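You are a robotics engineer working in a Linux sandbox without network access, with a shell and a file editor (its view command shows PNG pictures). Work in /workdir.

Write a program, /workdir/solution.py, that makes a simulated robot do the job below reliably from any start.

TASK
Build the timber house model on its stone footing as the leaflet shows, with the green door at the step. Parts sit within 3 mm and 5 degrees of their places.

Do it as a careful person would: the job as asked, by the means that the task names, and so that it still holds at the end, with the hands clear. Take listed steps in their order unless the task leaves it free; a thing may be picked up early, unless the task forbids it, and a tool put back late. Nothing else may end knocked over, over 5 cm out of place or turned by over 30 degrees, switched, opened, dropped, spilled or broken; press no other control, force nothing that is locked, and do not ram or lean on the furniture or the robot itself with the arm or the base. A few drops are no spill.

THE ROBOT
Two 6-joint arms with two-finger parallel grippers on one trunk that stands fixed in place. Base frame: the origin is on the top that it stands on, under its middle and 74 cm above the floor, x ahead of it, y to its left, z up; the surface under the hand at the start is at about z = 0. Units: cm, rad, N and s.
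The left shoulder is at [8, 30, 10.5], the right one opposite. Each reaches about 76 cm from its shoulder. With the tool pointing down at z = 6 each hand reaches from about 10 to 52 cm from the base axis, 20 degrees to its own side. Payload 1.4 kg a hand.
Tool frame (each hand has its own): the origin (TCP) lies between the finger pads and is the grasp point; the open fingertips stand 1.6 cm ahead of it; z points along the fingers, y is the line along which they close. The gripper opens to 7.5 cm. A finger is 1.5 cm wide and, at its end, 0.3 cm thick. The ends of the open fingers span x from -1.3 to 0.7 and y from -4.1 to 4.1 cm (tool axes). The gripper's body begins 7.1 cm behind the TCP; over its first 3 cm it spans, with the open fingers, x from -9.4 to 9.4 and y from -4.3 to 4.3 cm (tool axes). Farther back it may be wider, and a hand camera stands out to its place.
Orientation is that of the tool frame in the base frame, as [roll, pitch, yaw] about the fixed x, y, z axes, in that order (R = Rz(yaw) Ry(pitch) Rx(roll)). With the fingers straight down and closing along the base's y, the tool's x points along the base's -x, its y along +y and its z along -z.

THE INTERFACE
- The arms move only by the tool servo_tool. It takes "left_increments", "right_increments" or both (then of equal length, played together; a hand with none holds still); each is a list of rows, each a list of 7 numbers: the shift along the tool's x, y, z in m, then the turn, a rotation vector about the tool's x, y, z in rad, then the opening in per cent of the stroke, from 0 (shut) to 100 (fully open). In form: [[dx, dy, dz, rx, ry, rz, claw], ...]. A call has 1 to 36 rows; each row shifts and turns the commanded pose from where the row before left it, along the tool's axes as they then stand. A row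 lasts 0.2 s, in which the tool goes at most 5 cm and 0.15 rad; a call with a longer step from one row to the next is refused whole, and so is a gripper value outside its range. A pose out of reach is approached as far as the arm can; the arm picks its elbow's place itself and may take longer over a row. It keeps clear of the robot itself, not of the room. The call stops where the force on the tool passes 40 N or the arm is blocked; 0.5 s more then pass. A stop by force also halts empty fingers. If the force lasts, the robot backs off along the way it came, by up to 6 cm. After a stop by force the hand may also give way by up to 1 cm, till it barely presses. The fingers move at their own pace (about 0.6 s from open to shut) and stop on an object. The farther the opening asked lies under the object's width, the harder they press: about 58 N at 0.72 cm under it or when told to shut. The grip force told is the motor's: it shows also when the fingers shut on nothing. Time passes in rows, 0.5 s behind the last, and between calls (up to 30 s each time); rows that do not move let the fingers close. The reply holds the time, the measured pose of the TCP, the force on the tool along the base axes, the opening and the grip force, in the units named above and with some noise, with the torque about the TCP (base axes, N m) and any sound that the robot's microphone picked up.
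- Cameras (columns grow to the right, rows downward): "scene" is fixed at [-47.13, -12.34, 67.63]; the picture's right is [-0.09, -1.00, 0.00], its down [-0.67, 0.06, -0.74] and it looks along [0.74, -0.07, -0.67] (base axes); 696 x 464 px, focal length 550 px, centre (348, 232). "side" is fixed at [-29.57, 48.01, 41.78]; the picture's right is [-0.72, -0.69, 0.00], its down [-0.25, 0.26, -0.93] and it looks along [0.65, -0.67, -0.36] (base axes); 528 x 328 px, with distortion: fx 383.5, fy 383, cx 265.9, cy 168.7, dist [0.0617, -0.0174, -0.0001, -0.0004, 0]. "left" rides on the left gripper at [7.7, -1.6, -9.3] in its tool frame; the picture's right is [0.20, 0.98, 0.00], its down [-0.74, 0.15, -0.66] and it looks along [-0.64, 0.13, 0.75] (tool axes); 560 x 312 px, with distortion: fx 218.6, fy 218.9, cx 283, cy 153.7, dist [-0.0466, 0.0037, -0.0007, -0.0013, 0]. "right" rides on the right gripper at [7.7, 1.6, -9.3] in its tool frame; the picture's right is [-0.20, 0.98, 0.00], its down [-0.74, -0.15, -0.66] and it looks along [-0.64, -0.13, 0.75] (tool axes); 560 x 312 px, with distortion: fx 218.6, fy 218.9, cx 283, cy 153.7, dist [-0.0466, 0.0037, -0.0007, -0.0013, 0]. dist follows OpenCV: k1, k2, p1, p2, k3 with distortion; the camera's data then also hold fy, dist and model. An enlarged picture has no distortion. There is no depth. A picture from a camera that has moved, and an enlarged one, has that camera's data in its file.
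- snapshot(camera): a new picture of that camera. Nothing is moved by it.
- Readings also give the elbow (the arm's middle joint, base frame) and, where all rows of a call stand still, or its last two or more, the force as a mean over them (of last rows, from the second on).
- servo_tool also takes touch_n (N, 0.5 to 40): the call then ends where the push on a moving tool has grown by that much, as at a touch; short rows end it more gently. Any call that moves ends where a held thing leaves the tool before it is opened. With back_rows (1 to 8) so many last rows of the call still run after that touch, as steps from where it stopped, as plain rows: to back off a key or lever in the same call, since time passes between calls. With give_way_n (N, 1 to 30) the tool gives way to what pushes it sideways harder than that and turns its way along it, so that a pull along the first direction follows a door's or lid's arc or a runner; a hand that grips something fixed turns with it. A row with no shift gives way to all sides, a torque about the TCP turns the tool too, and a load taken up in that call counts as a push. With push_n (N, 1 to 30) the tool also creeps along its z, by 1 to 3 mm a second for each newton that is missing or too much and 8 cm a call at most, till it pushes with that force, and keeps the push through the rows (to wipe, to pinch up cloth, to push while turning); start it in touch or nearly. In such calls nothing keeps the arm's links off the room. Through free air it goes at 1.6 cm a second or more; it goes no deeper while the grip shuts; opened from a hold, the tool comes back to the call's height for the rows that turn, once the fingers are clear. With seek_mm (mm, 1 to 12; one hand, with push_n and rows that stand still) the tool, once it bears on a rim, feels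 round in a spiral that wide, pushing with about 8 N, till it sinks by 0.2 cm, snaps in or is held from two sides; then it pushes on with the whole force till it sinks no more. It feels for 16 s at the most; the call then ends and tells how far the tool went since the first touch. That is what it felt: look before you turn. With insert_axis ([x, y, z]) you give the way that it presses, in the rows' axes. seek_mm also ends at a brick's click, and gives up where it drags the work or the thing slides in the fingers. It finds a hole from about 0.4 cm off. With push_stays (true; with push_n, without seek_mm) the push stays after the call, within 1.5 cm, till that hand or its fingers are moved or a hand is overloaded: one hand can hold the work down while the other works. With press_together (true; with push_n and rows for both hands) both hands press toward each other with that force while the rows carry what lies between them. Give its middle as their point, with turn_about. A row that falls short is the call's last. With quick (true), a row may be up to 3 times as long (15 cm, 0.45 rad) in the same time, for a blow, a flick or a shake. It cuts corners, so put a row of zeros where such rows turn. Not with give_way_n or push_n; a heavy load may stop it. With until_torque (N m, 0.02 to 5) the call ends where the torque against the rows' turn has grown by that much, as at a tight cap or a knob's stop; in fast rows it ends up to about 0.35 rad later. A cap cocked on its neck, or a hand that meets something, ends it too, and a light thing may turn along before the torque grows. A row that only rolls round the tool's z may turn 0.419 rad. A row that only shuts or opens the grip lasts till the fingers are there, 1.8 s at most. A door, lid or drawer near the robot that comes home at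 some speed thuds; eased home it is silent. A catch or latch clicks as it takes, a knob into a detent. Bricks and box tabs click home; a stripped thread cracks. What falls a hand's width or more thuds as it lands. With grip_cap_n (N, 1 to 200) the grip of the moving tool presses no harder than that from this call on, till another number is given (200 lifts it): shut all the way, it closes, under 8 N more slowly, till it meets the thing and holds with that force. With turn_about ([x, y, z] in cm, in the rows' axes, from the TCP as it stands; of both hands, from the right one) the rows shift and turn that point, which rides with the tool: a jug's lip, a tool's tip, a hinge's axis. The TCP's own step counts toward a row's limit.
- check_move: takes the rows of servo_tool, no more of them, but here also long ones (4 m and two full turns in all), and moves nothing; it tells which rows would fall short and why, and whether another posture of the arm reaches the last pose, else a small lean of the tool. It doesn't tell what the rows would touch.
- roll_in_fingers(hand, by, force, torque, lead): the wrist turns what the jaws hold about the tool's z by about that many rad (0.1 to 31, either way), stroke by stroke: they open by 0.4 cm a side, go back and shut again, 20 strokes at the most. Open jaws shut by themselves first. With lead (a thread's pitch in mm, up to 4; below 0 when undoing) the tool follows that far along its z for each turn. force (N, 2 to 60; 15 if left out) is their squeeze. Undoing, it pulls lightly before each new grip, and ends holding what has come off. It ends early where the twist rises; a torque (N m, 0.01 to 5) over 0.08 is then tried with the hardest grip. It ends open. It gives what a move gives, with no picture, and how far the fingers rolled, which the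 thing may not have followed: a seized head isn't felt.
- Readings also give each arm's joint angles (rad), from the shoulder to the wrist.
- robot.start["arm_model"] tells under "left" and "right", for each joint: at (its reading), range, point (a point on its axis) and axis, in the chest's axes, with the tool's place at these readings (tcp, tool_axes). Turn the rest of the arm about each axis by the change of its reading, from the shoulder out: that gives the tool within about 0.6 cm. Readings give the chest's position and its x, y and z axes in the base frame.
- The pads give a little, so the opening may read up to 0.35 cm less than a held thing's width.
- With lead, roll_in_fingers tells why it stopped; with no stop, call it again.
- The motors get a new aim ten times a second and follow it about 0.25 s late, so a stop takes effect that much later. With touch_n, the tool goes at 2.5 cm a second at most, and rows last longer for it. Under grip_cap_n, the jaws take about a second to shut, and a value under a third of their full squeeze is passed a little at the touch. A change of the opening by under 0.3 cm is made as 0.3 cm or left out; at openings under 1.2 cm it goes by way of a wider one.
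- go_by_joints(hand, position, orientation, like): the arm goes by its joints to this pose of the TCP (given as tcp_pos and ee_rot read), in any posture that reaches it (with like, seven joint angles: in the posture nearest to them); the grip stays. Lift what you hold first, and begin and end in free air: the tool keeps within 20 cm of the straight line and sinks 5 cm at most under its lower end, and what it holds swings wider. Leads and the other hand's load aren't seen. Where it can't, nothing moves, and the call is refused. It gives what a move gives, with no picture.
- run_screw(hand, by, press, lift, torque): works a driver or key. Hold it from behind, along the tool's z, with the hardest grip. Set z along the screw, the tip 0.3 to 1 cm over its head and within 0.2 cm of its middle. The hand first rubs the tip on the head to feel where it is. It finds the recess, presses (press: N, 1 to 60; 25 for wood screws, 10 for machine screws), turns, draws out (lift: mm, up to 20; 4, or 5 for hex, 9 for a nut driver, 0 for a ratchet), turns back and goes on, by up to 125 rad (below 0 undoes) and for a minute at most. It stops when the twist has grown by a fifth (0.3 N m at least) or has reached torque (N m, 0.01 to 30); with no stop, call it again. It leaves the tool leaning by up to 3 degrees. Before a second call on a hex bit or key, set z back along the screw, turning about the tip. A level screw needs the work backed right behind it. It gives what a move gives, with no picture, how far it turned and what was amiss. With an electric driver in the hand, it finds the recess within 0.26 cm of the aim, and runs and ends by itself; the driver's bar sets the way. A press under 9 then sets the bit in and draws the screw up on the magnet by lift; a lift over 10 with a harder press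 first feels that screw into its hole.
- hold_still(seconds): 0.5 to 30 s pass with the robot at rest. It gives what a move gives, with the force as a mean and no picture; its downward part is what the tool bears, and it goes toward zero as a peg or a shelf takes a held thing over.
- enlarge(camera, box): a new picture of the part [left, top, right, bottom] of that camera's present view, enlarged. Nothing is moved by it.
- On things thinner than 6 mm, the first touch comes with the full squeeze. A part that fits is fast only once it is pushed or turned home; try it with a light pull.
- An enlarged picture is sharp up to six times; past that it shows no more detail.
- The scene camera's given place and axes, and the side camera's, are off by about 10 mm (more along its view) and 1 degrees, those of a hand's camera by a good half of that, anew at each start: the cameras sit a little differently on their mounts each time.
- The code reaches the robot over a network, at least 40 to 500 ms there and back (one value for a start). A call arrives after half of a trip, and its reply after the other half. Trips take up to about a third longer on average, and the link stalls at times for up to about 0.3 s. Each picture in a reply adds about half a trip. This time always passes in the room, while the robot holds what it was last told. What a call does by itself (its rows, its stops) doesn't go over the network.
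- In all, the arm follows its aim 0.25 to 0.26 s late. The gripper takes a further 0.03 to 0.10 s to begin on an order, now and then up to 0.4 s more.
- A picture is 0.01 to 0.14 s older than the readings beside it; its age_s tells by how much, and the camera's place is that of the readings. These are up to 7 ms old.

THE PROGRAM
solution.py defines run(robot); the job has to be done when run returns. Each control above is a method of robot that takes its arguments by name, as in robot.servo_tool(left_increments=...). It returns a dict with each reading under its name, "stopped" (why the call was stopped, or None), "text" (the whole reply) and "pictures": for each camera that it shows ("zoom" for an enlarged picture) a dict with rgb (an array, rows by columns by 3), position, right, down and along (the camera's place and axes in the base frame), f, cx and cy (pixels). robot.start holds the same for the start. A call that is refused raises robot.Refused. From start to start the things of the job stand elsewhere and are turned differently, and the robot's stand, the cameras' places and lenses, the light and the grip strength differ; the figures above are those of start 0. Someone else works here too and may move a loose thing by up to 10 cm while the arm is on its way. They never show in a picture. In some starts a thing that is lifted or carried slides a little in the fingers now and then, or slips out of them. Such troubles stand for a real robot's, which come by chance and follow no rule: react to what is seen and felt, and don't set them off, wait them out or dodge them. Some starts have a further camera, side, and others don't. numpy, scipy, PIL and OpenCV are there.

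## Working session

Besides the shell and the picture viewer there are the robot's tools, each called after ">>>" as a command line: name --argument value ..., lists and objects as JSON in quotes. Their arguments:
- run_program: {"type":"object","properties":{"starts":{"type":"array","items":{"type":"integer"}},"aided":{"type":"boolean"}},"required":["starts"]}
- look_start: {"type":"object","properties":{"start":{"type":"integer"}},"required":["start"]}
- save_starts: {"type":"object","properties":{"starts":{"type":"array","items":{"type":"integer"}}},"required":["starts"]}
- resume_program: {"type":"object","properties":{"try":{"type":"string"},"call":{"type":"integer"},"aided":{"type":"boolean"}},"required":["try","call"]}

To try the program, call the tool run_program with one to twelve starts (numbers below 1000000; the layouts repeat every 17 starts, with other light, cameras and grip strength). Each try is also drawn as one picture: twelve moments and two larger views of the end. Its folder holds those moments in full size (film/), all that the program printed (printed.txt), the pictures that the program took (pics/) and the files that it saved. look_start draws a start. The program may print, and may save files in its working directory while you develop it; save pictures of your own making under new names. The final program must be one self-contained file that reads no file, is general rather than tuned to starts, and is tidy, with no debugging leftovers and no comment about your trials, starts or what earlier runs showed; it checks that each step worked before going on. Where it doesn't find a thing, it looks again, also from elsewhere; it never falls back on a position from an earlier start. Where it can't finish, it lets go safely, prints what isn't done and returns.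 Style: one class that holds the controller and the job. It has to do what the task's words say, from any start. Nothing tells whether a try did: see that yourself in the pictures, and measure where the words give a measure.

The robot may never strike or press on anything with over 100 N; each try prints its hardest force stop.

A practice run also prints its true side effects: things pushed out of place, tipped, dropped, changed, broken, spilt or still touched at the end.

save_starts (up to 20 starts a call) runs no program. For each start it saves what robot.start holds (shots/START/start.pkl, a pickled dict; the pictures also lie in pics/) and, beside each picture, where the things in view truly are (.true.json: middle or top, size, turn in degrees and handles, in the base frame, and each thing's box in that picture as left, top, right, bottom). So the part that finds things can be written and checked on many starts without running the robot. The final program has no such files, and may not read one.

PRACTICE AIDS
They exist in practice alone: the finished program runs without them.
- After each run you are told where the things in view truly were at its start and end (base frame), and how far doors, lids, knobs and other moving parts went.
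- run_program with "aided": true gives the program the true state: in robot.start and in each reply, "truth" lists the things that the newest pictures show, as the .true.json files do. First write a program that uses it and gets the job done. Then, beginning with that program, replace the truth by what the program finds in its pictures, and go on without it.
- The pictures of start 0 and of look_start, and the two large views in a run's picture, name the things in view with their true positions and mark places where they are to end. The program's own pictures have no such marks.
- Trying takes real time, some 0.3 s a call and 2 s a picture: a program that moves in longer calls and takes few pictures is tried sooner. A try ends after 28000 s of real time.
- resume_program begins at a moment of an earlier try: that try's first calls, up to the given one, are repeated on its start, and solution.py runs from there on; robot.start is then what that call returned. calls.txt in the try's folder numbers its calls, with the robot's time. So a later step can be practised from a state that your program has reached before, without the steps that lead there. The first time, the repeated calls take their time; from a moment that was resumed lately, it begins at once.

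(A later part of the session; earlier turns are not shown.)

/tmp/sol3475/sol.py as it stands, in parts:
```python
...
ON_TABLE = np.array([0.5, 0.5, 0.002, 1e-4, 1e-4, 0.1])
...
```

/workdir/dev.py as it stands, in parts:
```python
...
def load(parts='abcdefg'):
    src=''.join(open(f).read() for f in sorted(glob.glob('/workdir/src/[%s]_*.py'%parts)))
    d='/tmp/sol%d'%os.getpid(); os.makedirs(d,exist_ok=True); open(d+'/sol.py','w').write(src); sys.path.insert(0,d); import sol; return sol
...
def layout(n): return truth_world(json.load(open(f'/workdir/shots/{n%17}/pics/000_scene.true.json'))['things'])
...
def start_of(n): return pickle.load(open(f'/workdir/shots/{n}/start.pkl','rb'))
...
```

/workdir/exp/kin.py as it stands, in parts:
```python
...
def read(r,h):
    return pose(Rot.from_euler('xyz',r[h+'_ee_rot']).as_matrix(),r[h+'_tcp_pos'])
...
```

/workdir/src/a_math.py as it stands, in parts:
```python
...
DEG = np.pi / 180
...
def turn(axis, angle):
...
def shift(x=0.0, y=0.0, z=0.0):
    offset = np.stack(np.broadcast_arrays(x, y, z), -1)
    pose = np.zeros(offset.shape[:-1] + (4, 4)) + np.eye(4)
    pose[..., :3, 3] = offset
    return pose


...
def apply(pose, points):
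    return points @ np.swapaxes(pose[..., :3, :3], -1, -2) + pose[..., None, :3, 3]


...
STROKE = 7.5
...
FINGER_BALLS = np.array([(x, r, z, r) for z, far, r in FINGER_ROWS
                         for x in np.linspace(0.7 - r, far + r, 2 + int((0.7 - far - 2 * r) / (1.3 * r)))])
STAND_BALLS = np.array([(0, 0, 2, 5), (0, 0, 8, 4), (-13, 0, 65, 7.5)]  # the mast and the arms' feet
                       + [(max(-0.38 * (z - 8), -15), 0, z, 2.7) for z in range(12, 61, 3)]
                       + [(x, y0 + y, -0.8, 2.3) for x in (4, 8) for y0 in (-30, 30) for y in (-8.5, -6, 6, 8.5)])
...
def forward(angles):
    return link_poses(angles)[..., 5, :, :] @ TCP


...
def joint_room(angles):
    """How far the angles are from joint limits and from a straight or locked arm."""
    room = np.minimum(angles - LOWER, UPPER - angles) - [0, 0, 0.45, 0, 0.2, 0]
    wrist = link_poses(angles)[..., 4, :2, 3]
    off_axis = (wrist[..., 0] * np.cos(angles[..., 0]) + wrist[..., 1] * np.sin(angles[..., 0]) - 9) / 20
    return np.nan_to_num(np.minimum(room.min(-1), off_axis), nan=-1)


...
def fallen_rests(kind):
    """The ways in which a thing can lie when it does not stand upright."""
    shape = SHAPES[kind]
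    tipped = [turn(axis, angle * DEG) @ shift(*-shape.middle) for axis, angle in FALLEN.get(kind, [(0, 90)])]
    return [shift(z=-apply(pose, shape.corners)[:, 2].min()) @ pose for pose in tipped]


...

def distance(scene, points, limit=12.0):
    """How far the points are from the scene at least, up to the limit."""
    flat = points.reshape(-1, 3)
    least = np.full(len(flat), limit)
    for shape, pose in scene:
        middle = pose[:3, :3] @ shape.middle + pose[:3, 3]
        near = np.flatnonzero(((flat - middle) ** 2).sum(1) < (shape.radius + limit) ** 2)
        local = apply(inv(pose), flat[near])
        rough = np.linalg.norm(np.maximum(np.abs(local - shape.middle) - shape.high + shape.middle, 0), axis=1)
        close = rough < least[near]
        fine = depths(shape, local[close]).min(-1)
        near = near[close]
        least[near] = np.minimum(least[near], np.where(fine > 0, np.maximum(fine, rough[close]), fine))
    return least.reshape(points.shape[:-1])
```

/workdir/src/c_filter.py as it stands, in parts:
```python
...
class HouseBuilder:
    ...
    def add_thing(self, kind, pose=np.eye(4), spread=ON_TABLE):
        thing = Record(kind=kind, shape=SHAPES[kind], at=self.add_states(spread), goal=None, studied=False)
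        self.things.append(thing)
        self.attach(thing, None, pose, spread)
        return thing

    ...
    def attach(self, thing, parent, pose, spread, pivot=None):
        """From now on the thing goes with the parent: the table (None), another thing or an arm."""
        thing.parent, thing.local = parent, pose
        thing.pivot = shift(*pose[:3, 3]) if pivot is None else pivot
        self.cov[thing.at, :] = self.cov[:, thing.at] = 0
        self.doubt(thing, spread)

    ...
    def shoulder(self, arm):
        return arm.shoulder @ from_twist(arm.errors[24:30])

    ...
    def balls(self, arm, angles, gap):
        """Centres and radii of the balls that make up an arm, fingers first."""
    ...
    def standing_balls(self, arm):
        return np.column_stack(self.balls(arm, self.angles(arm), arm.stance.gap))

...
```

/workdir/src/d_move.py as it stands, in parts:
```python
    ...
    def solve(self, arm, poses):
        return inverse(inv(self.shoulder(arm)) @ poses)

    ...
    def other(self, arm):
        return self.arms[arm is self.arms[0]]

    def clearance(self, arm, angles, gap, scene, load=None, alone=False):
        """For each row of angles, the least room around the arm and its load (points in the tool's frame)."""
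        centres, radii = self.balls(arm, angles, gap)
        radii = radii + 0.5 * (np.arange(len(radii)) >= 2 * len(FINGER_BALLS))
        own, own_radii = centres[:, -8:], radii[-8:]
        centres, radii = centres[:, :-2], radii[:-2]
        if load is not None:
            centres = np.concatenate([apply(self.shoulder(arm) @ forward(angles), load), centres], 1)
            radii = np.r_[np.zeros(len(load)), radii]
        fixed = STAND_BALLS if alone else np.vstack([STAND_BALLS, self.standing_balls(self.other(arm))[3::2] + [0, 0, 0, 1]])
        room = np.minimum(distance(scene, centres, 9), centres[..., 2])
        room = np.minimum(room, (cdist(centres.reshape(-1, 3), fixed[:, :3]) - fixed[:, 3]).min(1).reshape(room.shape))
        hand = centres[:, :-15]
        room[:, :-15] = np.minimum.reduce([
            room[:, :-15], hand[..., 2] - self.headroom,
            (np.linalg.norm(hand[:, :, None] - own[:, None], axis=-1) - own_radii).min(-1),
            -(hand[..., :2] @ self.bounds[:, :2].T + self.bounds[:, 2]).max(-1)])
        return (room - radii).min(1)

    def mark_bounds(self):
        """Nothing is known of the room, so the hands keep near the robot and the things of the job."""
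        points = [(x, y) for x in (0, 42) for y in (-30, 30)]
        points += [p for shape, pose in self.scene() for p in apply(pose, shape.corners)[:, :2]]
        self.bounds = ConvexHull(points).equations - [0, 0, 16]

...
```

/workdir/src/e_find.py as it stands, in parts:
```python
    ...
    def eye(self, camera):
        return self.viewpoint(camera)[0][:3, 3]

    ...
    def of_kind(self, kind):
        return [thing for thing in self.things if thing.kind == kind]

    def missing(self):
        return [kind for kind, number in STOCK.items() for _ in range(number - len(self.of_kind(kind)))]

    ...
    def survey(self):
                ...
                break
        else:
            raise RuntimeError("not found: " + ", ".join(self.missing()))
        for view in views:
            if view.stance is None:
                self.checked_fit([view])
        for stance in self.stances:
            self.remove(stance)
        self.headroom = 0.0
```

View /workdir/start0/pics/000_scene.png

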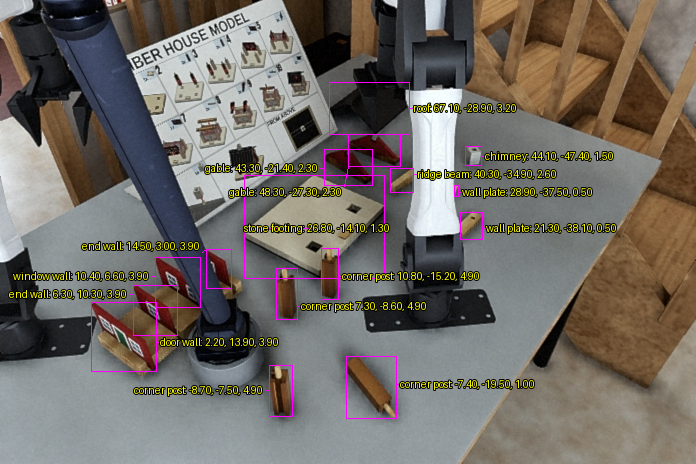

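```bash
cd /workdir && python3 - <<'EOF'
import re
s=open('src/a_math.py').read()
s+='''

# ---------------------------------------------------------------- the job

STEPS = [(kind, shift(x, y, z) @ turn(2, yaw * DEG)) for kind, x, y, z, yaw in (  # in the footing's frame
    ("post", -6, 4, 1.3, 270), ("post", 6, 4, 1.3, 180), ("post", -6, -4, 1.3, 0), ("post", 6, -4, 1.3, 90),
    ("window wall", 0, 4, 2.5, 0), ("end wall", -6, 0, 2.5, 90), ("end wall", 6, 0, 2.5, 90),
    ("door wall", 0, -4, 2.5, 0), ("plate", 0, 4, 9.1, 0), ("plate", 0, -4, 9.1, 0),
    ("gable", -6, 0, 10.1, 0), ("gable", 6, 0, 10.1, 0), ("ridge beam", 0, 0, 12.95, 0),
    ("roof", 0, 0, 9.95, 0), ("chimney", 0, 0, 16.35, 0))]
TIP = np.array([-0.3, 0, 1.3])  # the middle of the fingertips


def make_part(symmetry, passes, enters, *grips):
    """How a part is handled.

    It looks the same so many times in a turn. Coming down to its place, it passes the top of what is
    around it at one height and enters its fit at another. Each grip gives the part's axis along which
    the fingers close, its width there, and places for the fingertips, the best first.
    """
    grasps = []
    for axis, width, places in grips:
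        closing = (turn(2, np.pi / 2), np.eye(4), turn(0, np.pi / 2))[axis]
        for place, flip, tilt in itertools.product(places, (0, np.pi), np.arange(0, 360, 10) * DEG):
            pose = shift(*place) @ closing @ shift(z=0.55 * abs(np.sin(tilt))) @ turn(2, flip) @ turn(1, tilt)
            grasps.append((pose @ shift(*-TIP), width, 0.15 * np.linalg.norm(np.subtract(place, places[0]))))
    poses, widths, drawbacks = map(np.array, zip(*grasps))
    return Record(turns=turn(2, np.arange(symmetry) * 2 * np.pi / symmetry), passes=passes, enters=enters,
                  grasps=poses, widths=widths, drawbacks=drawbacks)


def along_x(spacing, z):
    return [(x, 0, z) for x in (0, -spacing, spacing)]


PARTS = {
    "post": make_part(1, 1.2, 1.2, *[(axis, 2, [(0, 0, 4.8), (0, 0, 6)]) for axis in (0, 1)]),
    "end wall": make_part(2, 8.6, 6.6, (1, 0.6, along_x(1, 4.2))),
    "window wall": make_part(2, 8.6, 6.6, (1, 0.6, along_x(2, 4.2))),
    "door wall": make_part(2, 8.6, 6.6, (1, 0.6, along_x(2, 4.2))),
    "plate": make_part(2, 2, 2, (1, 1.97, along_x(2, 0.5))),
    "gable": make_part(2, 1, 1, (0, 0.8, [(0, y, 1.9) for y in (0, -1.2, 1.2)])),
    "ridge beam": make_part(2, 1.85, 1.85, (1, 1.2, along_x(2.5, 0.8))),
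    "roof": make_part(2, 8.2, 3.6, (1, 1.8, along_x(2.5, 5.55))),
    "chimney": make_part(4, 1.8, 1.8, *[(axis, 2.2, [(0, 0, 1), (0, 0, 1.5)]) for axis in (0, 1)]),
}
HOVER = 1.8      # how far above its first obstacle a hand or part arrives
LEEWAY = 1.8     # how much wider than a part the fingers open
'''
open('src/a_math.py','w').write(s)
s=open('src/d_move.py').read()
s=s.replace('''        radii = radii + 0.5 * (np.arange(len(radii)) >= 2 * len(FINGER_BALLS))
''','''        fingers = np.arange(len(radii)) < 2 * len(FINGER_BALLS)
        radii = radii + 0.5 * ~fingers
''')
open('src/d_move.py','w').write(s)
EOF
cat > src/f_plan.py <<'EOF'

    # ------------------------------------------------------------ choosing grasps

    def rise(self, thing, pose, grasps):
        """How far above each grasp the fingers are clear of the thing at this pose."""
        tips = (pose @ grasps @ [*TIP, 1])[..., 2]
        return np.maximum(apply(pose, thing.shape.corners)[:, 2].max() - tips + HOVER, 3.5)

    def ease(self, arm, thing, pose, passes, among=True):
        """For each grasp, how easily the arm comes straight down to the thing at this pose; -inf where it can't."""
        part = PARTS[thing.kind]
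        tools = pose @ part.grasps
        heights = np.linspace(0, 1, 4)[:, None] * np.maximum(self.rise(thing, pose, part.grasps), passes + HOVER)
        angles = self.solve(arm, shift(z=heights) @ tools)
        room = joint_room(angles).min(0)
        usable = among & (room > 0.04) & (np.abs(tools[:, 2, 1]) < 0.25) & (tools[:, 2, 2] < 0.1)
        scene = self.scene([thing]) + [(thing.shape, pose)]
        clear = np.zeros(len(tools))
        for width in set(part.widths[usable]):
            some = usable & (part.widths == width)
            gap = min(width + LEEWAY, STROKE)
            clear[some] = self.clearance(arm, angles[:, some].reshape(-1, 6), gap, scene, alone=True).reshape(4, -1).min(0)
        reach = np.linalg.norm(tools[:, :2, 3] - arm.shoulder[:2, 3], axis=1)
        worth = 5 * np.minimum(room, 0.2) + 2 * np.minimum(clear, 0.9) - 1.5 * tools[:, 2, 2] - 0.01 * reach
        return np.where(usable & (clear > 0.3), worth - part.drawbacks / 2, -np.inf)

    def direct_plans(self, thing, parent, place, passes):
        """For each arm and each way round, the best grasp that takes the thing to the place on the parent."""
        part, plans = PARTS[thing.kind], []
        for arm in self.arms:
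            picking = self.ease(arm, thing, self.pose(thing), 0)
            for goal in place @ part.turns:
                worth = picking + self.ease(arm, thing, self.pose(parent) @ goal, passes, np.isfinite(picking))
                best = worth.argmax()
                if np.isfinite(worth[best]):
                    plans.append(Record(thing=thing, arm=arm, grasp=part.grasps[best], width=part.widths[best],
                                        parent=parent, goal=goal, passes=passes, worth=worth[best]))
        return plans
EOF
python3 - <<'EOF'
s=open('/workdir/src/d_move.py').read()
a=s.index('    def clearance('); b=s.index('    def mark_bounds')
s=s[:a]+'''    def clearance(self, arm, angles, gap, scene, load=None, alone=False):
        """For each row of angles, the least room around the arm and its load (points in the tool's frame)."""
        centres, radii = self.balls(arm, angles, gap)
        radii = radii + 0.5 * (np.arange(len(radii)) >= 2 * len(FINGER_BALLS))
        own, own_radii = centres[:, -8:], radii[-8:]
        centres, radii = centres[:, :-2], radii[:-2]
        if load is not None:
            centres = np.concatenate([apply(self.shoulder(arm) @ forward(angles), load), centres], 1)
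            radii = np.r_[np.zeros(len(load)), radii]
        fixed = STAND_BALLS
        if not alone:
            fixed = np.vstack([fixed, self.standing_balls(self.other(arm))[3::2] + [0, 0, 0, 1]])
        to_fixed = (cdist(centres.reshape(-1, 3), fixed[:, :3]) - fixed[:, 3]).min(1).reshape(centres.shape[:2])
        room = np.minimum(distance(scene, centres, 9), to_fixed)
        hand = centres[:, :-15]
        room[:, :-15] = np.minimum.reduce([
            room[:, :-15], hand[..., 2] - self.headroom,
            (np.linalg.norm(hand[:, :, None] - own[:, None], axis=-1) - own_radii).min(-1),
            -(hand[..., :2] @ self.bounds[:, :2].T + self.bounds[:, 2]).max(-1)])
        above_table = (centres[..., 2] - radii).min(1)
        return np.minimum((room - radii).min(1), np.where(above_table < 1, 4 * above_table, above_table + 3))

'''+s[b:]
open('/workdir/src/d_move.py','w').write(s)
s=open('/workdir/src/e_find.py').read()
s=s.replace("self.headroom = 0.0","self.headroom = -np.inf")
open('/workdir/src/e_find.py','w').write(s)
EOF
cat > /tmp/p1.py <<'EOF'
from dev import *
def world(n):
    b=HouseBuilder(Record(start=start_of(n)))
    W=layout(n); W.sort(key=lambda w:w[0]!='footing')
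    for k,T in W: b.add_thing(k,T)
    if n%17==0: b.add_thing('post',shift(-7.4,-19.5)@turn(2,-59*DEG)@fallen_rests('post')[0])
    b.headroom=-np.inf; b.mark_bounds(); return b
if __name__=='__main__':
  for n in map(int,sys.argv[1:]):
    b=world(n); out=[]; t=time.time()
    for kind,place in STEPS:
        free=[t for t in b.of_kind(kind) if t.goal is None]
        plans=[p for t in free for p in b.direct_plans(t,b.things[0],place,PARTS[kind].passes)]
        if plans:
            p=max(plans,key=lambda p:p.worth); th=p.thing
            out.append('%s %s %.1f t%.0f'%(kind[:2],p.arm.name[0],p.worth,np.arccos(-p.grasp[2,2])/DEG))
        else: th=free[0]; out.append(kind[:2]+' NONE')
        b.attach(th,b.things[0],place,ON_TABLE); th.goal=place
    print(n,[k for k in b.missing()],'|'.join(out),'%.0fs'%(time.time()-t))
EOF
./py /tmp/p1.py 0 1 2 3 4 5 6 7 8 9 10 11 12 13 14 15 16
```

```text
0 ['leaflet'] po NONE|po NONE|po NONE|po NONE|wi NONE|en NONE|en NONE|do NONE|pl r 6.3 t10|pl r 6.4 t0|ga NONE|ga NONE|ri NONE|ro NONE|ch r 5.5 t30 2s
1 ['leaflet'] po NONE|po NONE|po NONE|po NONE|wi NONE|en NONE|en NONE|do NONE|pl l 6.1 t20|pl l 6.3 t10|ga NONE|ga NONE|ri NONE|ro NONE|ch l 5.0 t30 2s
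2 ['leaflet'] po NONE|po NONE|po NONE|po NONE|wi NONE|en NONE|en NONE|do NONE|pl l 6.4 t10|pl l 6.5 t10|ga NONE|ga NONE|ri NONE|ro NONE|ch NONE 1s
3 ['leaflet'] po NONE|po NONE|po NONE|po NONE|wi NONE|en NONE|en NONE|do NONE|pl l 5.8 t0|pl l 6.1 t10|ga NONE|ga NONE|ri NONE|ro NONE|ch l 5.4 t30 1s
4 ['leaflet'] po NONE|po NONE|po NONE|po NONE|wi NONE|en NONE|en NONE|do NONE|pl l 6.1 t20|pl l 6.0 t10|ga NONE|ga NONE|ri NONE|ro NONE|ch l 5.3 t30 2s
5 ['leaflet'] po NONE|po NONE|po NONE|po NONE|wi NONE|en NONE|en NONE|do NONE|pl l 6.2 t20|pl NONE|ga NONE|ga NONE|ri NONE|ro NONE|ch l 5.2 t30 2s
6 ['leaflet'] po NONE|po NONE|po NONE|po NONE|wi NONE|en NONE|en NONE|do NONE|pl NONE|pl NONE|ga NONE|ga NONE|ri NONE|ro NONE|ch NONE 1s
7 ['leaflet'] po NONE|po NONE|po NONE|po NONE|wi NONE|en NONE|en NONE|do NONE|pl l 6.1 t10|pl l 6.5 t10|ga NONE|ga NONE|ri NONE|ro NONE|ch l 4.9 t40 2s
8 ['leaflet'] po NONE|po NONE|po NONE|po NONE|wi NONE|en NONE|en NONE|do NONE|pl l 6.3 t20|pl l 6.0 t20|ga NONE|ga NONE|ri NONE|ro NONE|ch l 5.2 t30 1s
9 ['leaflet'] po NONE|po NONE|po NONE|po l 4.9 t50|wi NONE|en NONE|en NONE|do NONE|pl l 6.3 t10|pl NONE|ga NONE|ga NONE|ri NONE|ro NONE|ch l 5.0 t40 2s
10 ['leaflet'] po NONE|po NONE|po NONE|po NONE|wi NONE|en NONE|en NONE|do NONE|pl l 6.4 t10|pl l 6.4 t10|ga NONE|ga NONE|ri NONE|ro NONE|ch l 5.3 t30 2s
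11 ['leaflet'] po NONE|po NONE|po NONE|po NONE|wi NONE|en NONE|en NONE|do NONE|pl l 5.4 t20|pl NONE|ga NONE|ga NONE|ri NONE|ro NONE|ch NONE 2s
12 ['leaflet'] po NONE|po NONE|po NONE|po NONE|wi NONE|en NONE|en NONE|do NONE|pl l 5.4 t30|pl l 6.3 t20|ga NONE|ga NONE|ri NONE|ro NONE|ch l 5.3 t30 2s
13 ['leaflet'] po NONE|po NONE|po NONE|po NONE|wi NONE|en NONE|en NONE|do NONE|pl l 5.6 t20|pl NONE|ga NONE|ga NONE|ri NONE|ro NONE|ch NONE 2sTraceback (most recent call last):
  File "/tmp/p1.py", line 17, in <module>
    else: th=free[0]; out.append(kind[:2]+' NONE')
             ~~~~^^^
IndexError: list index out of range
```

```bash
cd /workdir && cat > /tmp/p2.py <<'EOF'
sys_=__import__('sys'); sys_.path.insert(0,'/tmp')
from p1 import *
b=world(1)
for kind in ['post','end wall','gable','ridge beam','roof']:
    th=b.of_kind(kind)[0]; part=PARTS[kind]; pose=b.pose(th); arm=b.arms[0 if pose[1,3]>-10 else 1]
    tools=pose@part.grasps; ang=b.solve(arm,tools); room=joint_room(ang)
    ok=(room>.04)&(tools[:,2,2]<-.8)
    print(kind,pose[:3,3],ok.sum())
    c,r=b.balls(arm,ang[ok][:3],part.widths[0]+1.8)
    d=distance([(th.shape,pose)],c)-r; print(d.min(1),d.argmin(1),len(r),len(FINGER_BALLS))
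    print(b.clearance(arm,ang[ok],part.widths[0]+1.8,b.scene(),alone=True)[:12])
    print(np.isfinite(b.ease(arm,th,pose,0)).sum())
EOF
./py /tmp/p2.py
```

```text
post [19.9 22.   0. ] 34
[0.9 0.9 0.9] [15 42  1] 117 38
[0.  0.  0.  0.  0.  0.2 0.2 0.2 0.2 0.2 0.2 0.2]
0
end wall [33.6 32.7  0.6] 18
[0.89 0.89 0.89] [ 0 10  6] 117 38
[ 0.2  0.2  0.2  0.2  0.2  0.2 -0.6  0.2  0.2  0.2  0.2  0.2]
0
gable [37.8  0.1  0. ] 12
[0.32 0.35 0.37] [0 0 0] 117 38
[-0.3 -0.3 -0.3 -0.3 -0.3 -0.3 -0.3 -0.3 -0.3 -0.3 -0.3 -0.3]
0
ridge beam [29.5 -8.   0. ] 12
[0.9 0.9 0.9] [4 4 4] 117 38
[ 0.2   0.2   0.2   0.2  -0.46 -0.46 -0.46 -0.46  0.2   0.2   0.2   0.2 ]
0
roof [ 44.4 -20.6   0. ] 40
[0.76 0.78 0.8 ] [ 0 38  0] 117 38
[0.4 0.4 0.4 0.4 0.2 0.  0.  0.4 0.4 0.4 0.4 0.2]
20
```

```bash
cd /workdir && cat > /tmp/p2.py <<'EOF'
sys_=__import__('sys'); sys_.path.insert(0,'/tmp')
from p1 import *
b=world(1)
for kind in ['post','end wall','gable']:
    th=b.of_kind(kind)[0]; part=PARTS[kind]; pose=b.pose(th); arm=b.arms[0 if pose[1,3]>-10 else 1]
    tools=pose@part.grasps; ang=b.solve(arm,tools); room=joint_room(ang)
    ok=(room>.04)&(tools[:,2,2]<-.8)
    c,r=b.balls(arm,ang[ok][:12],part.widths[0]+1.8); r=r+.5*(np.arange(len(r))>=76)
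    d=distance(b.scene(),c,9)-r; print(d.min(1),d.argmin(1))
    d=distance([(th.shape,pose)],c,9)-r; print(d.min(1),d.argmin(1))
    print(r[76:100])
print(FINGER_BALLS)
EOF
./py /tmp/p2.py
```

```text
[0.  0.  0.  0.  0.  0.2 0.2 0.2 0.2 0.2 0.2 0.2] [23 23 23 23 23 19 19 19 19 19 19 19]
[0.  0.  0.  0.  0.  0.2 0.2 0.2 0.2 0.2 0.2 0.2] [23 23 23 23 23 19 19 19 19 19 19 19]
[2.6 2.2 2.2 2.2 2.2 2.2 2.2 2.2 2.2 2.2 2.2 2.2 2.2 2.2 2.2 2.2 2.2 3.9 3.9 2.3 1.8 1.8 1.8 1.8]
[ 0.2  0.2  0.2  0.2  0.2  0.2 -0.6  0.2  0.2  0.2  0.2  0.2] [19 19 19 19 19 19 76 19 19 19 19 19]
[0.2 0.2 0.2 0.2 0.2 0.2 0.2 0.2 0.2 0.2 0.2 0.2] [19 19 19 19 19 19 19 19 19 19 19 19]
[2.6 2.2 2.2 2.2 2.2 2.2 2.2 2.2 2.2 2.2 2.2 2.2 2.2 2.2 2.2 2.2 2.2 3.9 3.9 2.3 1.8 1.8 1.8 1.8]
[-0.3 -0.3 -0.3 -0.3 -0.3 -0.3 -0.3 -0.3 -0.3 -0.3 -0.3 -0.3] [0 0 0 0 0 0 0 0 0 0 0 0]
[-0.3 -0.3 -0.3 -0.3 -0.3 -0.3 -0.3 -0.3 -0.3 -0.3 -0.3 -0.3] [0 0 0 0 0 0 0 0 0 0 0 0]
[2.6 2.2 2.2 2.2 2.2 2.2 2.2 2.2 2.2 2.2 2.2 2.2 2.2 2.2 2.2 2.2 2.2 3.9 3.9 2.3 1.8 1.8 1.8 1.8]
[[ 0.4   0.3   1.3   0.3 ]
 [ 0.07  0.3   1.3   0.3 ]
 [-0.27  0.3   1.3   0.3 ]
 [-0.6   0.3   1.3   0.3 ]
 [ 0.34  0.36  0.7   0.36]
 [-0.03  0.36  0.7   0.36]
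 [-0.4   0.36  0.7   0.36]
 [-0.77  0.36  0.7   0.36]
 [-1.14  0.36  0.7   0.36]
 [ 0.24  0.46  0.    0.46]
 [-0.26  0.46  0.    0.46]
 [-0.75  0.46  0.    0.46]
 [-1.25  0.46  0.    0.46]
 [-1.74  0.46  0.    0.46]
 [ 0.1   0.6  -0.8   0.6 ]
 [-0.53  0.6  -0.8   0.6 ]
 [-1.15  0.6  -0.8   0.6 ]
 [-1.77  0.6  -0.8   0.6 ]
 [-2.4   0.6  -0.8   0.6 ]
 [-0.1   0.8  -1.8   0.8 ]
 [-1.13  0.8  -1.8   0.8 ]
 [-2.17  0.8  -1.8   0.8 ]
 [-3.2   0.8  -1.8   0.8 ]
 [-0.3   1.   -3.    1.  ]
 [-1.33  1.   -3.    1.  ]
 [-2.35  1.   -3.    1.  ]
 [-3.38  1.   -3.    1.  ]
 [-4.4   1.   -3.    1.  ]
 [-0.6   1.3  -4.5   1.3 ]
 [-2.12  1.3  -4.5   1.3 ]
 [-3.65  1.3  -4.5   1.3 ]
 [-5.17  1.3  -4.5   1.3 ]
 [-6.7   1.3  -4.5   1.3 ]
 [-0.8   1.5  -6.    1.5 ]
 [-2.62  1.5  -6.    1.5 ]
 [-4.45  1.5  -6.    1.5 ]
 [-6.27  1.5  -6.    1.5 ]
 [-8.1   1.5  -6.    1.5 ]]
```

```bash
cd /workdir && sed -i 's/distance(scene, centres, 9)/distance(scene, centres)/' src/d_move.py && sed -i 's/def distance(scene, points, limit=12.0)/def distance(scene, points, limit=9.0)/' src/a_math.py && python3 - <<'EOF'
s=open('/tmp/p1.py').read()
s=s.replace("if n%17==0:","if n%17==14: print(json.load(open('/workdir/shots/14/pics/000_scene.true.json'))['things'].__len__())\n    if n%17==0:")
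s=s.replace("        free=[t for t in b.of_kind(kind) if t.goal is None]\n","        free=[t for t in b.of_kind(kind) if t.goal is None]\n        if not free: out.append('??'); continue\n")
open('/tmp/p1.py','w').write(s)
EOF
./py /tmp/p1.py 0 1 2 3 4 5 6 7 8 9 10 11 12 13 14 15 16
```

```text
0 ['leaflet'] po r 8.1 t10|po r 7.6 t10|po NONE|po NONE|wi l 7.5 t30|en r 7.8 t20|en NONE|do NONE|pl r 7.8 t10|pl r 7.8 t10|ga r 5.6 t10|ga r 5.5 t20|ri NONE|ro NONE|ch r 7.5 t30 2s
1 ['leaflet'] po l 8.0 t10|po l 6.8 t10|po l 7.9 t10|po l 6.9 t10|wi l 6.9 t30|en l 7.8 t20|en l 7.7 t20|do l 7.5 t30|pl l 7.6 t10|pl l 7.3 t10|ga l 5.5 t20|ga l 5.4 t20|ri l 6.7 t40|ro l 4.4 t60|ch l 7.0 t30 2s
2 ['leaflet'] po l 8.0 t10|po l 7.6 t10|po l 7.7 t10|po l 6.4 t0|wi l 7.5 t30|en l 7.8 t20|en l 7.7 t20|do l 7.6 t20|pl l 7.7 t20|pl l 7.5 t10|ga l 5.5 t20|ga l 5.3 t20|ri l 7.1 t30|ro r 5.4 t60|ch NONE 2s
3 ['leaflet'] po l 7.9 t20|po l 7.4 t0|po l 8.0 t20|po l 7.8 t10|wi NONE|en l 7.8 t20|en l 7.7 t20|do NONE|pl l 7.2 t10|pl l 6.9 t20|ga l 5.4 t20|ga l 5.0 t20|ri r 6.1 t40|ro r 5.6 t50|ch l 7.4 t30 2s
4 ['leaflet'] po l 8.0 t10|po l 7.4 t20|po l 8.1 t10|po l 7.3 t10|wi l 7.0 t30|en l 7.8 t20|en l 7.6 t20|do l 7.5 t30|pl l 6.9 t20|pl l 7.4 t10|ga l 5.4 t20|ga r 4.6 t40|ri l 6.9 t40|ro l 4.3 t60|ch l 7.3 t30 2s
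5 ['leaflet'] po l 8.0 t10|po l 7.7 t20|po l 7.9 t10|po l 7.7 t10|wi l 7.0 t30|en l 7.8 t20|en l 7.7 t20|do l 7.5 t30|pl l 7.7 t10|pl NONE|ga l 5.5 t20|ga l 5.3 t20|ri l 6.7 t30|ro r 5.8 t50|ch l 7.2 t30 2s
6 ['leaflet'] po l 7.8 t10|po l 7.6 t10|po l 7.8 t10|po l 7.3 t10|wi NONE|en l 7.7 t20|en l 7.7 t20|do NONE|pl NONE|pl r 5.8 t30|ga l 5.4 t20|ga l 5.3 t20|ri NONE|ro r 5.6 t50|ch NONE 2s
7 ['leaflet'] po l 8.0 t10|po NONE|po l 8.0 t10|po l 7.9 t10|wi l 7.3 t30|en l 7.8 t20|en l 7.7 t20|do l 7.5 t30|pl l 7.9 t10|pl l 7.5 t10|ga l 5.5 t20|ga l 5.2 t20|ri l 6.9 t30|ro l 4.6 t60|ch l 6.9 t40 2s
8 ['leaflet'] po l 8.0 t10|po l 7.2 t20|po l 8.0 t10|po NONE|wi l 7.1 t30|en l 7.7 t20|en l 7.6 t20|do l 7.4 t30|pl l 7.7 t10|pl l 7.4 t10|ga l 5.5 t20|ga r 4.6 t40|ri l 6.6 t30|ro r 4.8 t60|ch l 7.2 t30 2s
9 ['leaflet'] po l 8.0 t10|po l 7.5 t10|po l 8.0 t10|po r 6.7 t30|wi l 7.6 t20|en l 7.8 t20|en l 7.2 t30|do l 7.7 t20|pl l 7.4 t10|pl l 7.0 t20|ga l 5.5 t20|ga l 5.0 t30|ri l 7.4 t30|ro NONE|ch l 7.0 t40 2s
10 ['leaflet'] po l 8.1 t10|po l 7.5 t10|po l 8.0 t10|po l 7.6 t10|wi l 7.7 t20|en l 7.6 t20|en l 6.9 t30|do l 7.7 t20|pl l 7.5 t10|pl l 7.4 t10|ga l 5.5 t20|ga l 4.8 t30|ri l 7.4 t30|ro l 5.5 t50|ch l 7.3 t30 2s
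11 ['leaflet'] po l 7.3 t10|po l 6.8 t10|po l 7.6 t10|po r 5.8 t60|wi NONE|en l 7.7 t20|en l 7.7 t20|do l 6.8 t30|pl l 6.2 t20|pl r 6.0 t30|ga l 5.4 t20|ga l 5.4 t20|ri r 6.6 t40|ro NONE|ch NONE 2s
12 ['leaflet'] po l 7.4 t10|po l 7.3 t20|po l 8.0 t10|po l 8.0 t10|wi NONE|en l 7.7 t20|en l 7.6 t20|do l 6.9 t30|pl l 7.0 t10|pl l 7.5 t10|ga l 5.4 t20|ga l 5.0 t30|ri NONE|ro r 5.4 t60|ch l 7.3 t30 2s
13 ['leaflet'] po l 7.9 t10|po l 7.3 t10|po l 8.1 t10|po l 7.5 t10|wi NONE|en l 7.7 t20|en l 7.7 t20|do l 6.6 t20|pl l 6.6 t10|pl l 6.2 t10|ga l 5.4 t20|ga l 5.4 t20|ri NONE|ro r 4.7 t60|ch NONE 2s
16
14 ['chimney'] po r 7.6 t10|po r 7.8 t10|po r 8.0 t20|po r 7.0 t10|wi l 7.5 t30|en r 7.8 t20|en NONE|do r 7.0 t20|pl r 7.8 t10|pl r 7.9 t10|ga r 5.6 t10|ga r 5.5 t20|ri r 5.4 t40|ro NONE|?? 2s
15 ['leaflet'] po r 7.2 t30|po r 7.3 t30|po r 7.5 t20|po r 6.5 t50|wi l 6.6 t40|en l 7.2 t30|en NONE|do l 7.4 t30|pl r 6.9 t20|pl r 7.0 t20|ga r 4.9 t30|ga r 5.5 t20|ri l 6.8 t40|ro r 6.2 t40|ch r 6.9 t40 2s
16 ['leaflet'] po l 7.8 t10|po l 7.4 t20|po l 8.0 t10|po l 7.5 t10|wi l 7.4 t30|en l 7.7 t20|en l 7.5 t20|do l 7.6 t20|pl l 7.1 t20|pl l 7.0 t10|ga l 5.4 t20|ga l 5.2 t20|ri l 7.1 t30|ro l 5.4 t60|ch l 7.3 t30 2s
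```

```bash
cd /workdir && cat > /tmp/p3.py <<'EOF'
sys_=__import__('sys'); sys_.path.insert(0,'/tmp')
from p1 import *
def desc(part,e):
    ok=np.isfinite(e)
    if not ok.any(): return '-'
    g=part.grasps[ok]; ax=np.abs(g[:,1,1])>.5
    t=np.where(ax,np.arctan2(g[:,0,2],-g[:,2,2]),np.arctan2(g[:,1,2],-g[:,2,2]))/DEG
    f=np.where(ax,np.sign(g[:,1,1])*2,np.sign(g[:,0,1]))
    return ' '.join('%+d:[%.0f,%.0f]'%(k,t[f==k].min(),t[f==k].max()) for k in sorted(set(f)))
for n in map(int,sys.argv[1:]):
    b=world(n); F=b.pose(b.things[0]); print('==',n,F[:2,3],'yaw %.0f'%(np.arctan2(F[1,0],F[0,0])/DEG))
    for kind,place in STEPS:
        free=[t for t in b.of_kind(kind) if t.goal is None]
        if not free: continue
        part=PARTS[kind]
        plans=[p for t in free for p in b.direct_plans(t,b.things[0],place,part.passes)]
        if plans: th=max(plans,key=lambda p:p.worth).thing
        else:
            th=free[0]; P=b.pose(th); print(kind,P[:2,3],'yaw %.0f'%(np.arctan2(P[1,0],P[0,0])/DEG))
            for a in b.arms: print('   ',a.name,'pick',desc(part,b.ease(a,th,P,0)),'| place',[desc(part,b.ease(a,th,F@g,part.passes)) for g in place@part.turns[:2]])
        b.attach(th,b.things[0],place,ON_TABLE); th.goal=place
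EOF
./py /tmp/p3.py 0 2 3 5 6 7 9 11 12 13 14 15
```

```text
== 0 [ 26.8 -14.1] yaw -40
post [-8.7 -7.5] yaw 81
    left pick - | place ['-1:[-20,-10] +1:[-50,-20] +2:[20,70]']
    right pick -1:[-10,-10] +2:[30,50] | place ['-2:[-20,30] -1:[0,20] +2:[-30,20]']
post [ -3.2  -16.98] yaw -59
    left pick +1:[-130,-120] | place ['-']
    right pick -1:[-90,-80] +1:[-120,-110] | place ['-1:[-10,0] +1:[-20,10] +2:[0,40]']
end wall [ 6.3 10.3] yaw 48
    left pick -2:[-40,-0] +2:[-20,-10] | place ['-', '-']
    right pick +2:[0,0] | place ['+2:[10,40]', '-2:[-40,-10]']
door wall [ 2.2 13.9] yaw 48
    left pick - | place ['+2:[30,40]', '-2:[-40,-30]']
    right pick +2:[10,40] | place ['-', '-']
ridge beam [ 40.3 -34.9] yaw -48
    left pick - | place ['+2:[30,70]', '-2:[-70,-30]']
    right pick +2:[-10,30] | place ['-', '-']
roof [ 67.1 -28.9] yaw -39
    left pick - | place ['+2:[40,90]', '-2:[-90,-40]']
    right pick +2:[50,60] | place ['-', '-']
== 2 [33. 16.] yaw -82
chimney [ 35.1 -26. ] yaw -111
    left pick - | place ['-2:[30,50] -1:[20,80] +2:[30,70]', '-1:[-50,-30] +1:[-70,-30] +2:[20,80]']
    right pick -2:[-40,30] -1:[-20,40] +2:[-40,0] | place ['-2:[-80,-50] -1:[60,90]', '-1:[50,80] +2:[60,90]']
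== 3 [35.  16.6] yaw -105
window wall [34.6 38.4] yaw -7
    left pick +2:[-10,50] | place ['-', '-']
    right pick - | place ['-2:[-40,-40]', '+2:[40,40]']
door wall [35.8 49.3] yaw -7
    left pick +2:[-10,60] | place ['-', '-']
    right pick - | place ['-2:[-40,-40]', '+2:[40,40]']
== 5 [35.6 12.7] yaw -93
plate [24.7 -8. ] yaw -90
    left pick - | place ['-2:[-0,40] +2:[0,70]', '-2:[-70,-0] +2:[-40,0]']
    right pick - | place ['-2:[-70,-20]', '+2:[20,70]']
== 6 [38.3 15.4] yaw -111
window wall [42.7 37.1] yaw 14
    left pick +2:[0,60] | place ['-', '-']
    right pick - | place ['-', '-']
door wall [40.1 47.8] yaw 14
    left pick +2:[0,60] | place ['-', '-']
    right pick - | place ['-2:[-40,-40]', '+2:[40,40]']
plate [15.4 -9.9] yaw -68
    left pick +2:[0,40] | place ['-', '-']
    right pick -2:[-30,30] +2:[-10,-10] | place ['-2:[-60,-40]', '+2:[40,60]']
ridge beam [28.9 -8.5] yaw -90
    left pick +2:[0,40] | place ['-', '-']
    right pick -2:[-40,20] +2:[-30,-20] | place ['-2:[-70,-40]', '+2:[40,70]']
chimney [ 29.1 -26.9] yaw -125
    left pick - | place ['-1:[20,70]', '+2:[20,70]']
    right pick -2:[-30,30] -1:[-30,30] +2:[-20,-20] | place ['-2:[-80,-50]', '-1:[50,80]']
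== 7 [33.9 15.8] yaw -86
post [19.5 28.4] yaw -54
    left pick -1:[-10,20] +2:[-10,20] | place ['-2:[-20,-10] +1:[-60,-10]']
    right pick -1:[50,60] | place ['+1:[-60,-40] +2:[30,50]']
== 9 [35.6 14.9] yaw -67
roof [ 50.3 -23.9] yaw -112
    left pick - | place ['+2:[40,80]', '-2:[-80,-40]']
    right pick -2:[-60,-10] +2:[-50,0] | place ['-2:[-80,-70]', '+2:[70,80]']
== 11 [39.2 13.1] yaw -100
window wall [38.3 38.4] yaw -8
    left pick +2:[-10,50] | place ['-', '-']
    right pick - | place ['-', '-']
roof [ 48.5 -24. ] yaw -80
    left pick +2:[60,60] | place ['-', '-']
    right pick -2:[-20,30] +2:[-20,30] | place ['-2:[-90,-50]', '+2:[50,90]']
chimney [ 36.2 -27.2] yaw -60
    left pick - | place ['-1:[20,80]', '+2:[20,80]']
    right pick -2:[-10,40] -1:[-20,40] +2:[-30,40] | place ['-2:[-80,-50] +1:[60,70]', '-2:[60,70] -1:[50,80]']
== 12 [40.8 14.6] yaw -95
window wall [41.4 39.4] yaw 32
    left pick +2:[0,60] | place ['-', '-']
    right pick - | place ['-', '-']
ridge beam [31.8 -8.1] yaw -87
    left pick +2:[10,40] | place ['+2:[50,70]', '-2:[-70,-50]']
    right pick -2:[-40,20] +2:[-40,-10] | place ['-2:[-70,-50]', '+2:[50,70]']
== 13 [37.9 17.7] yaw -98
window wall [39.1 42.2] yaw -2
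    left pick +2:[0,50] | place ['-', '-']
    right pick - | place ['-', '-']
ridge beam [30.7 -4.7] yaw -90
    left pick +2:[0,30] | place ['-', '-']
    right pick -2:[-40,10] +2:[-40,-40] | place ['-2:[-70,-50]', '+2:[50,70]']
chimney [ 32.7 -25.9] yaw -124
    left pick - | place ['-1:[20,70]', '+2:[20,70]']
    right pick -2:[-40,30] -1:[-30,40] +2:[-30,-20] | place ['-2:[-80,-50]', '-1:[50,80]']
16
== 14 [ 30.2 -13. ] yaw -36
end wall [8.5 8.9] yaw 38
    left pick -2:[-60,-0] +2:[-60,0] | place ['-', '-']
    right pick +2:[0,0] | place ['+2:[10,40]', '-2:[-40,-10]']
roof [ 66.8 -29.8] yaw -49
    left pick - | place ['+2:[40,90]', '-2:[-90,-40]']
    right pick - | place ['-', '-']
== 15 [40.3 -2.6] yaw -90
end wall [39.7 14.9] yaw -13
    left pick +2:[0,50] | place ['-', '-']
    right pick -2:[50,60] | place ['+2:[20,40]', '-2:[-40,-20]']
```

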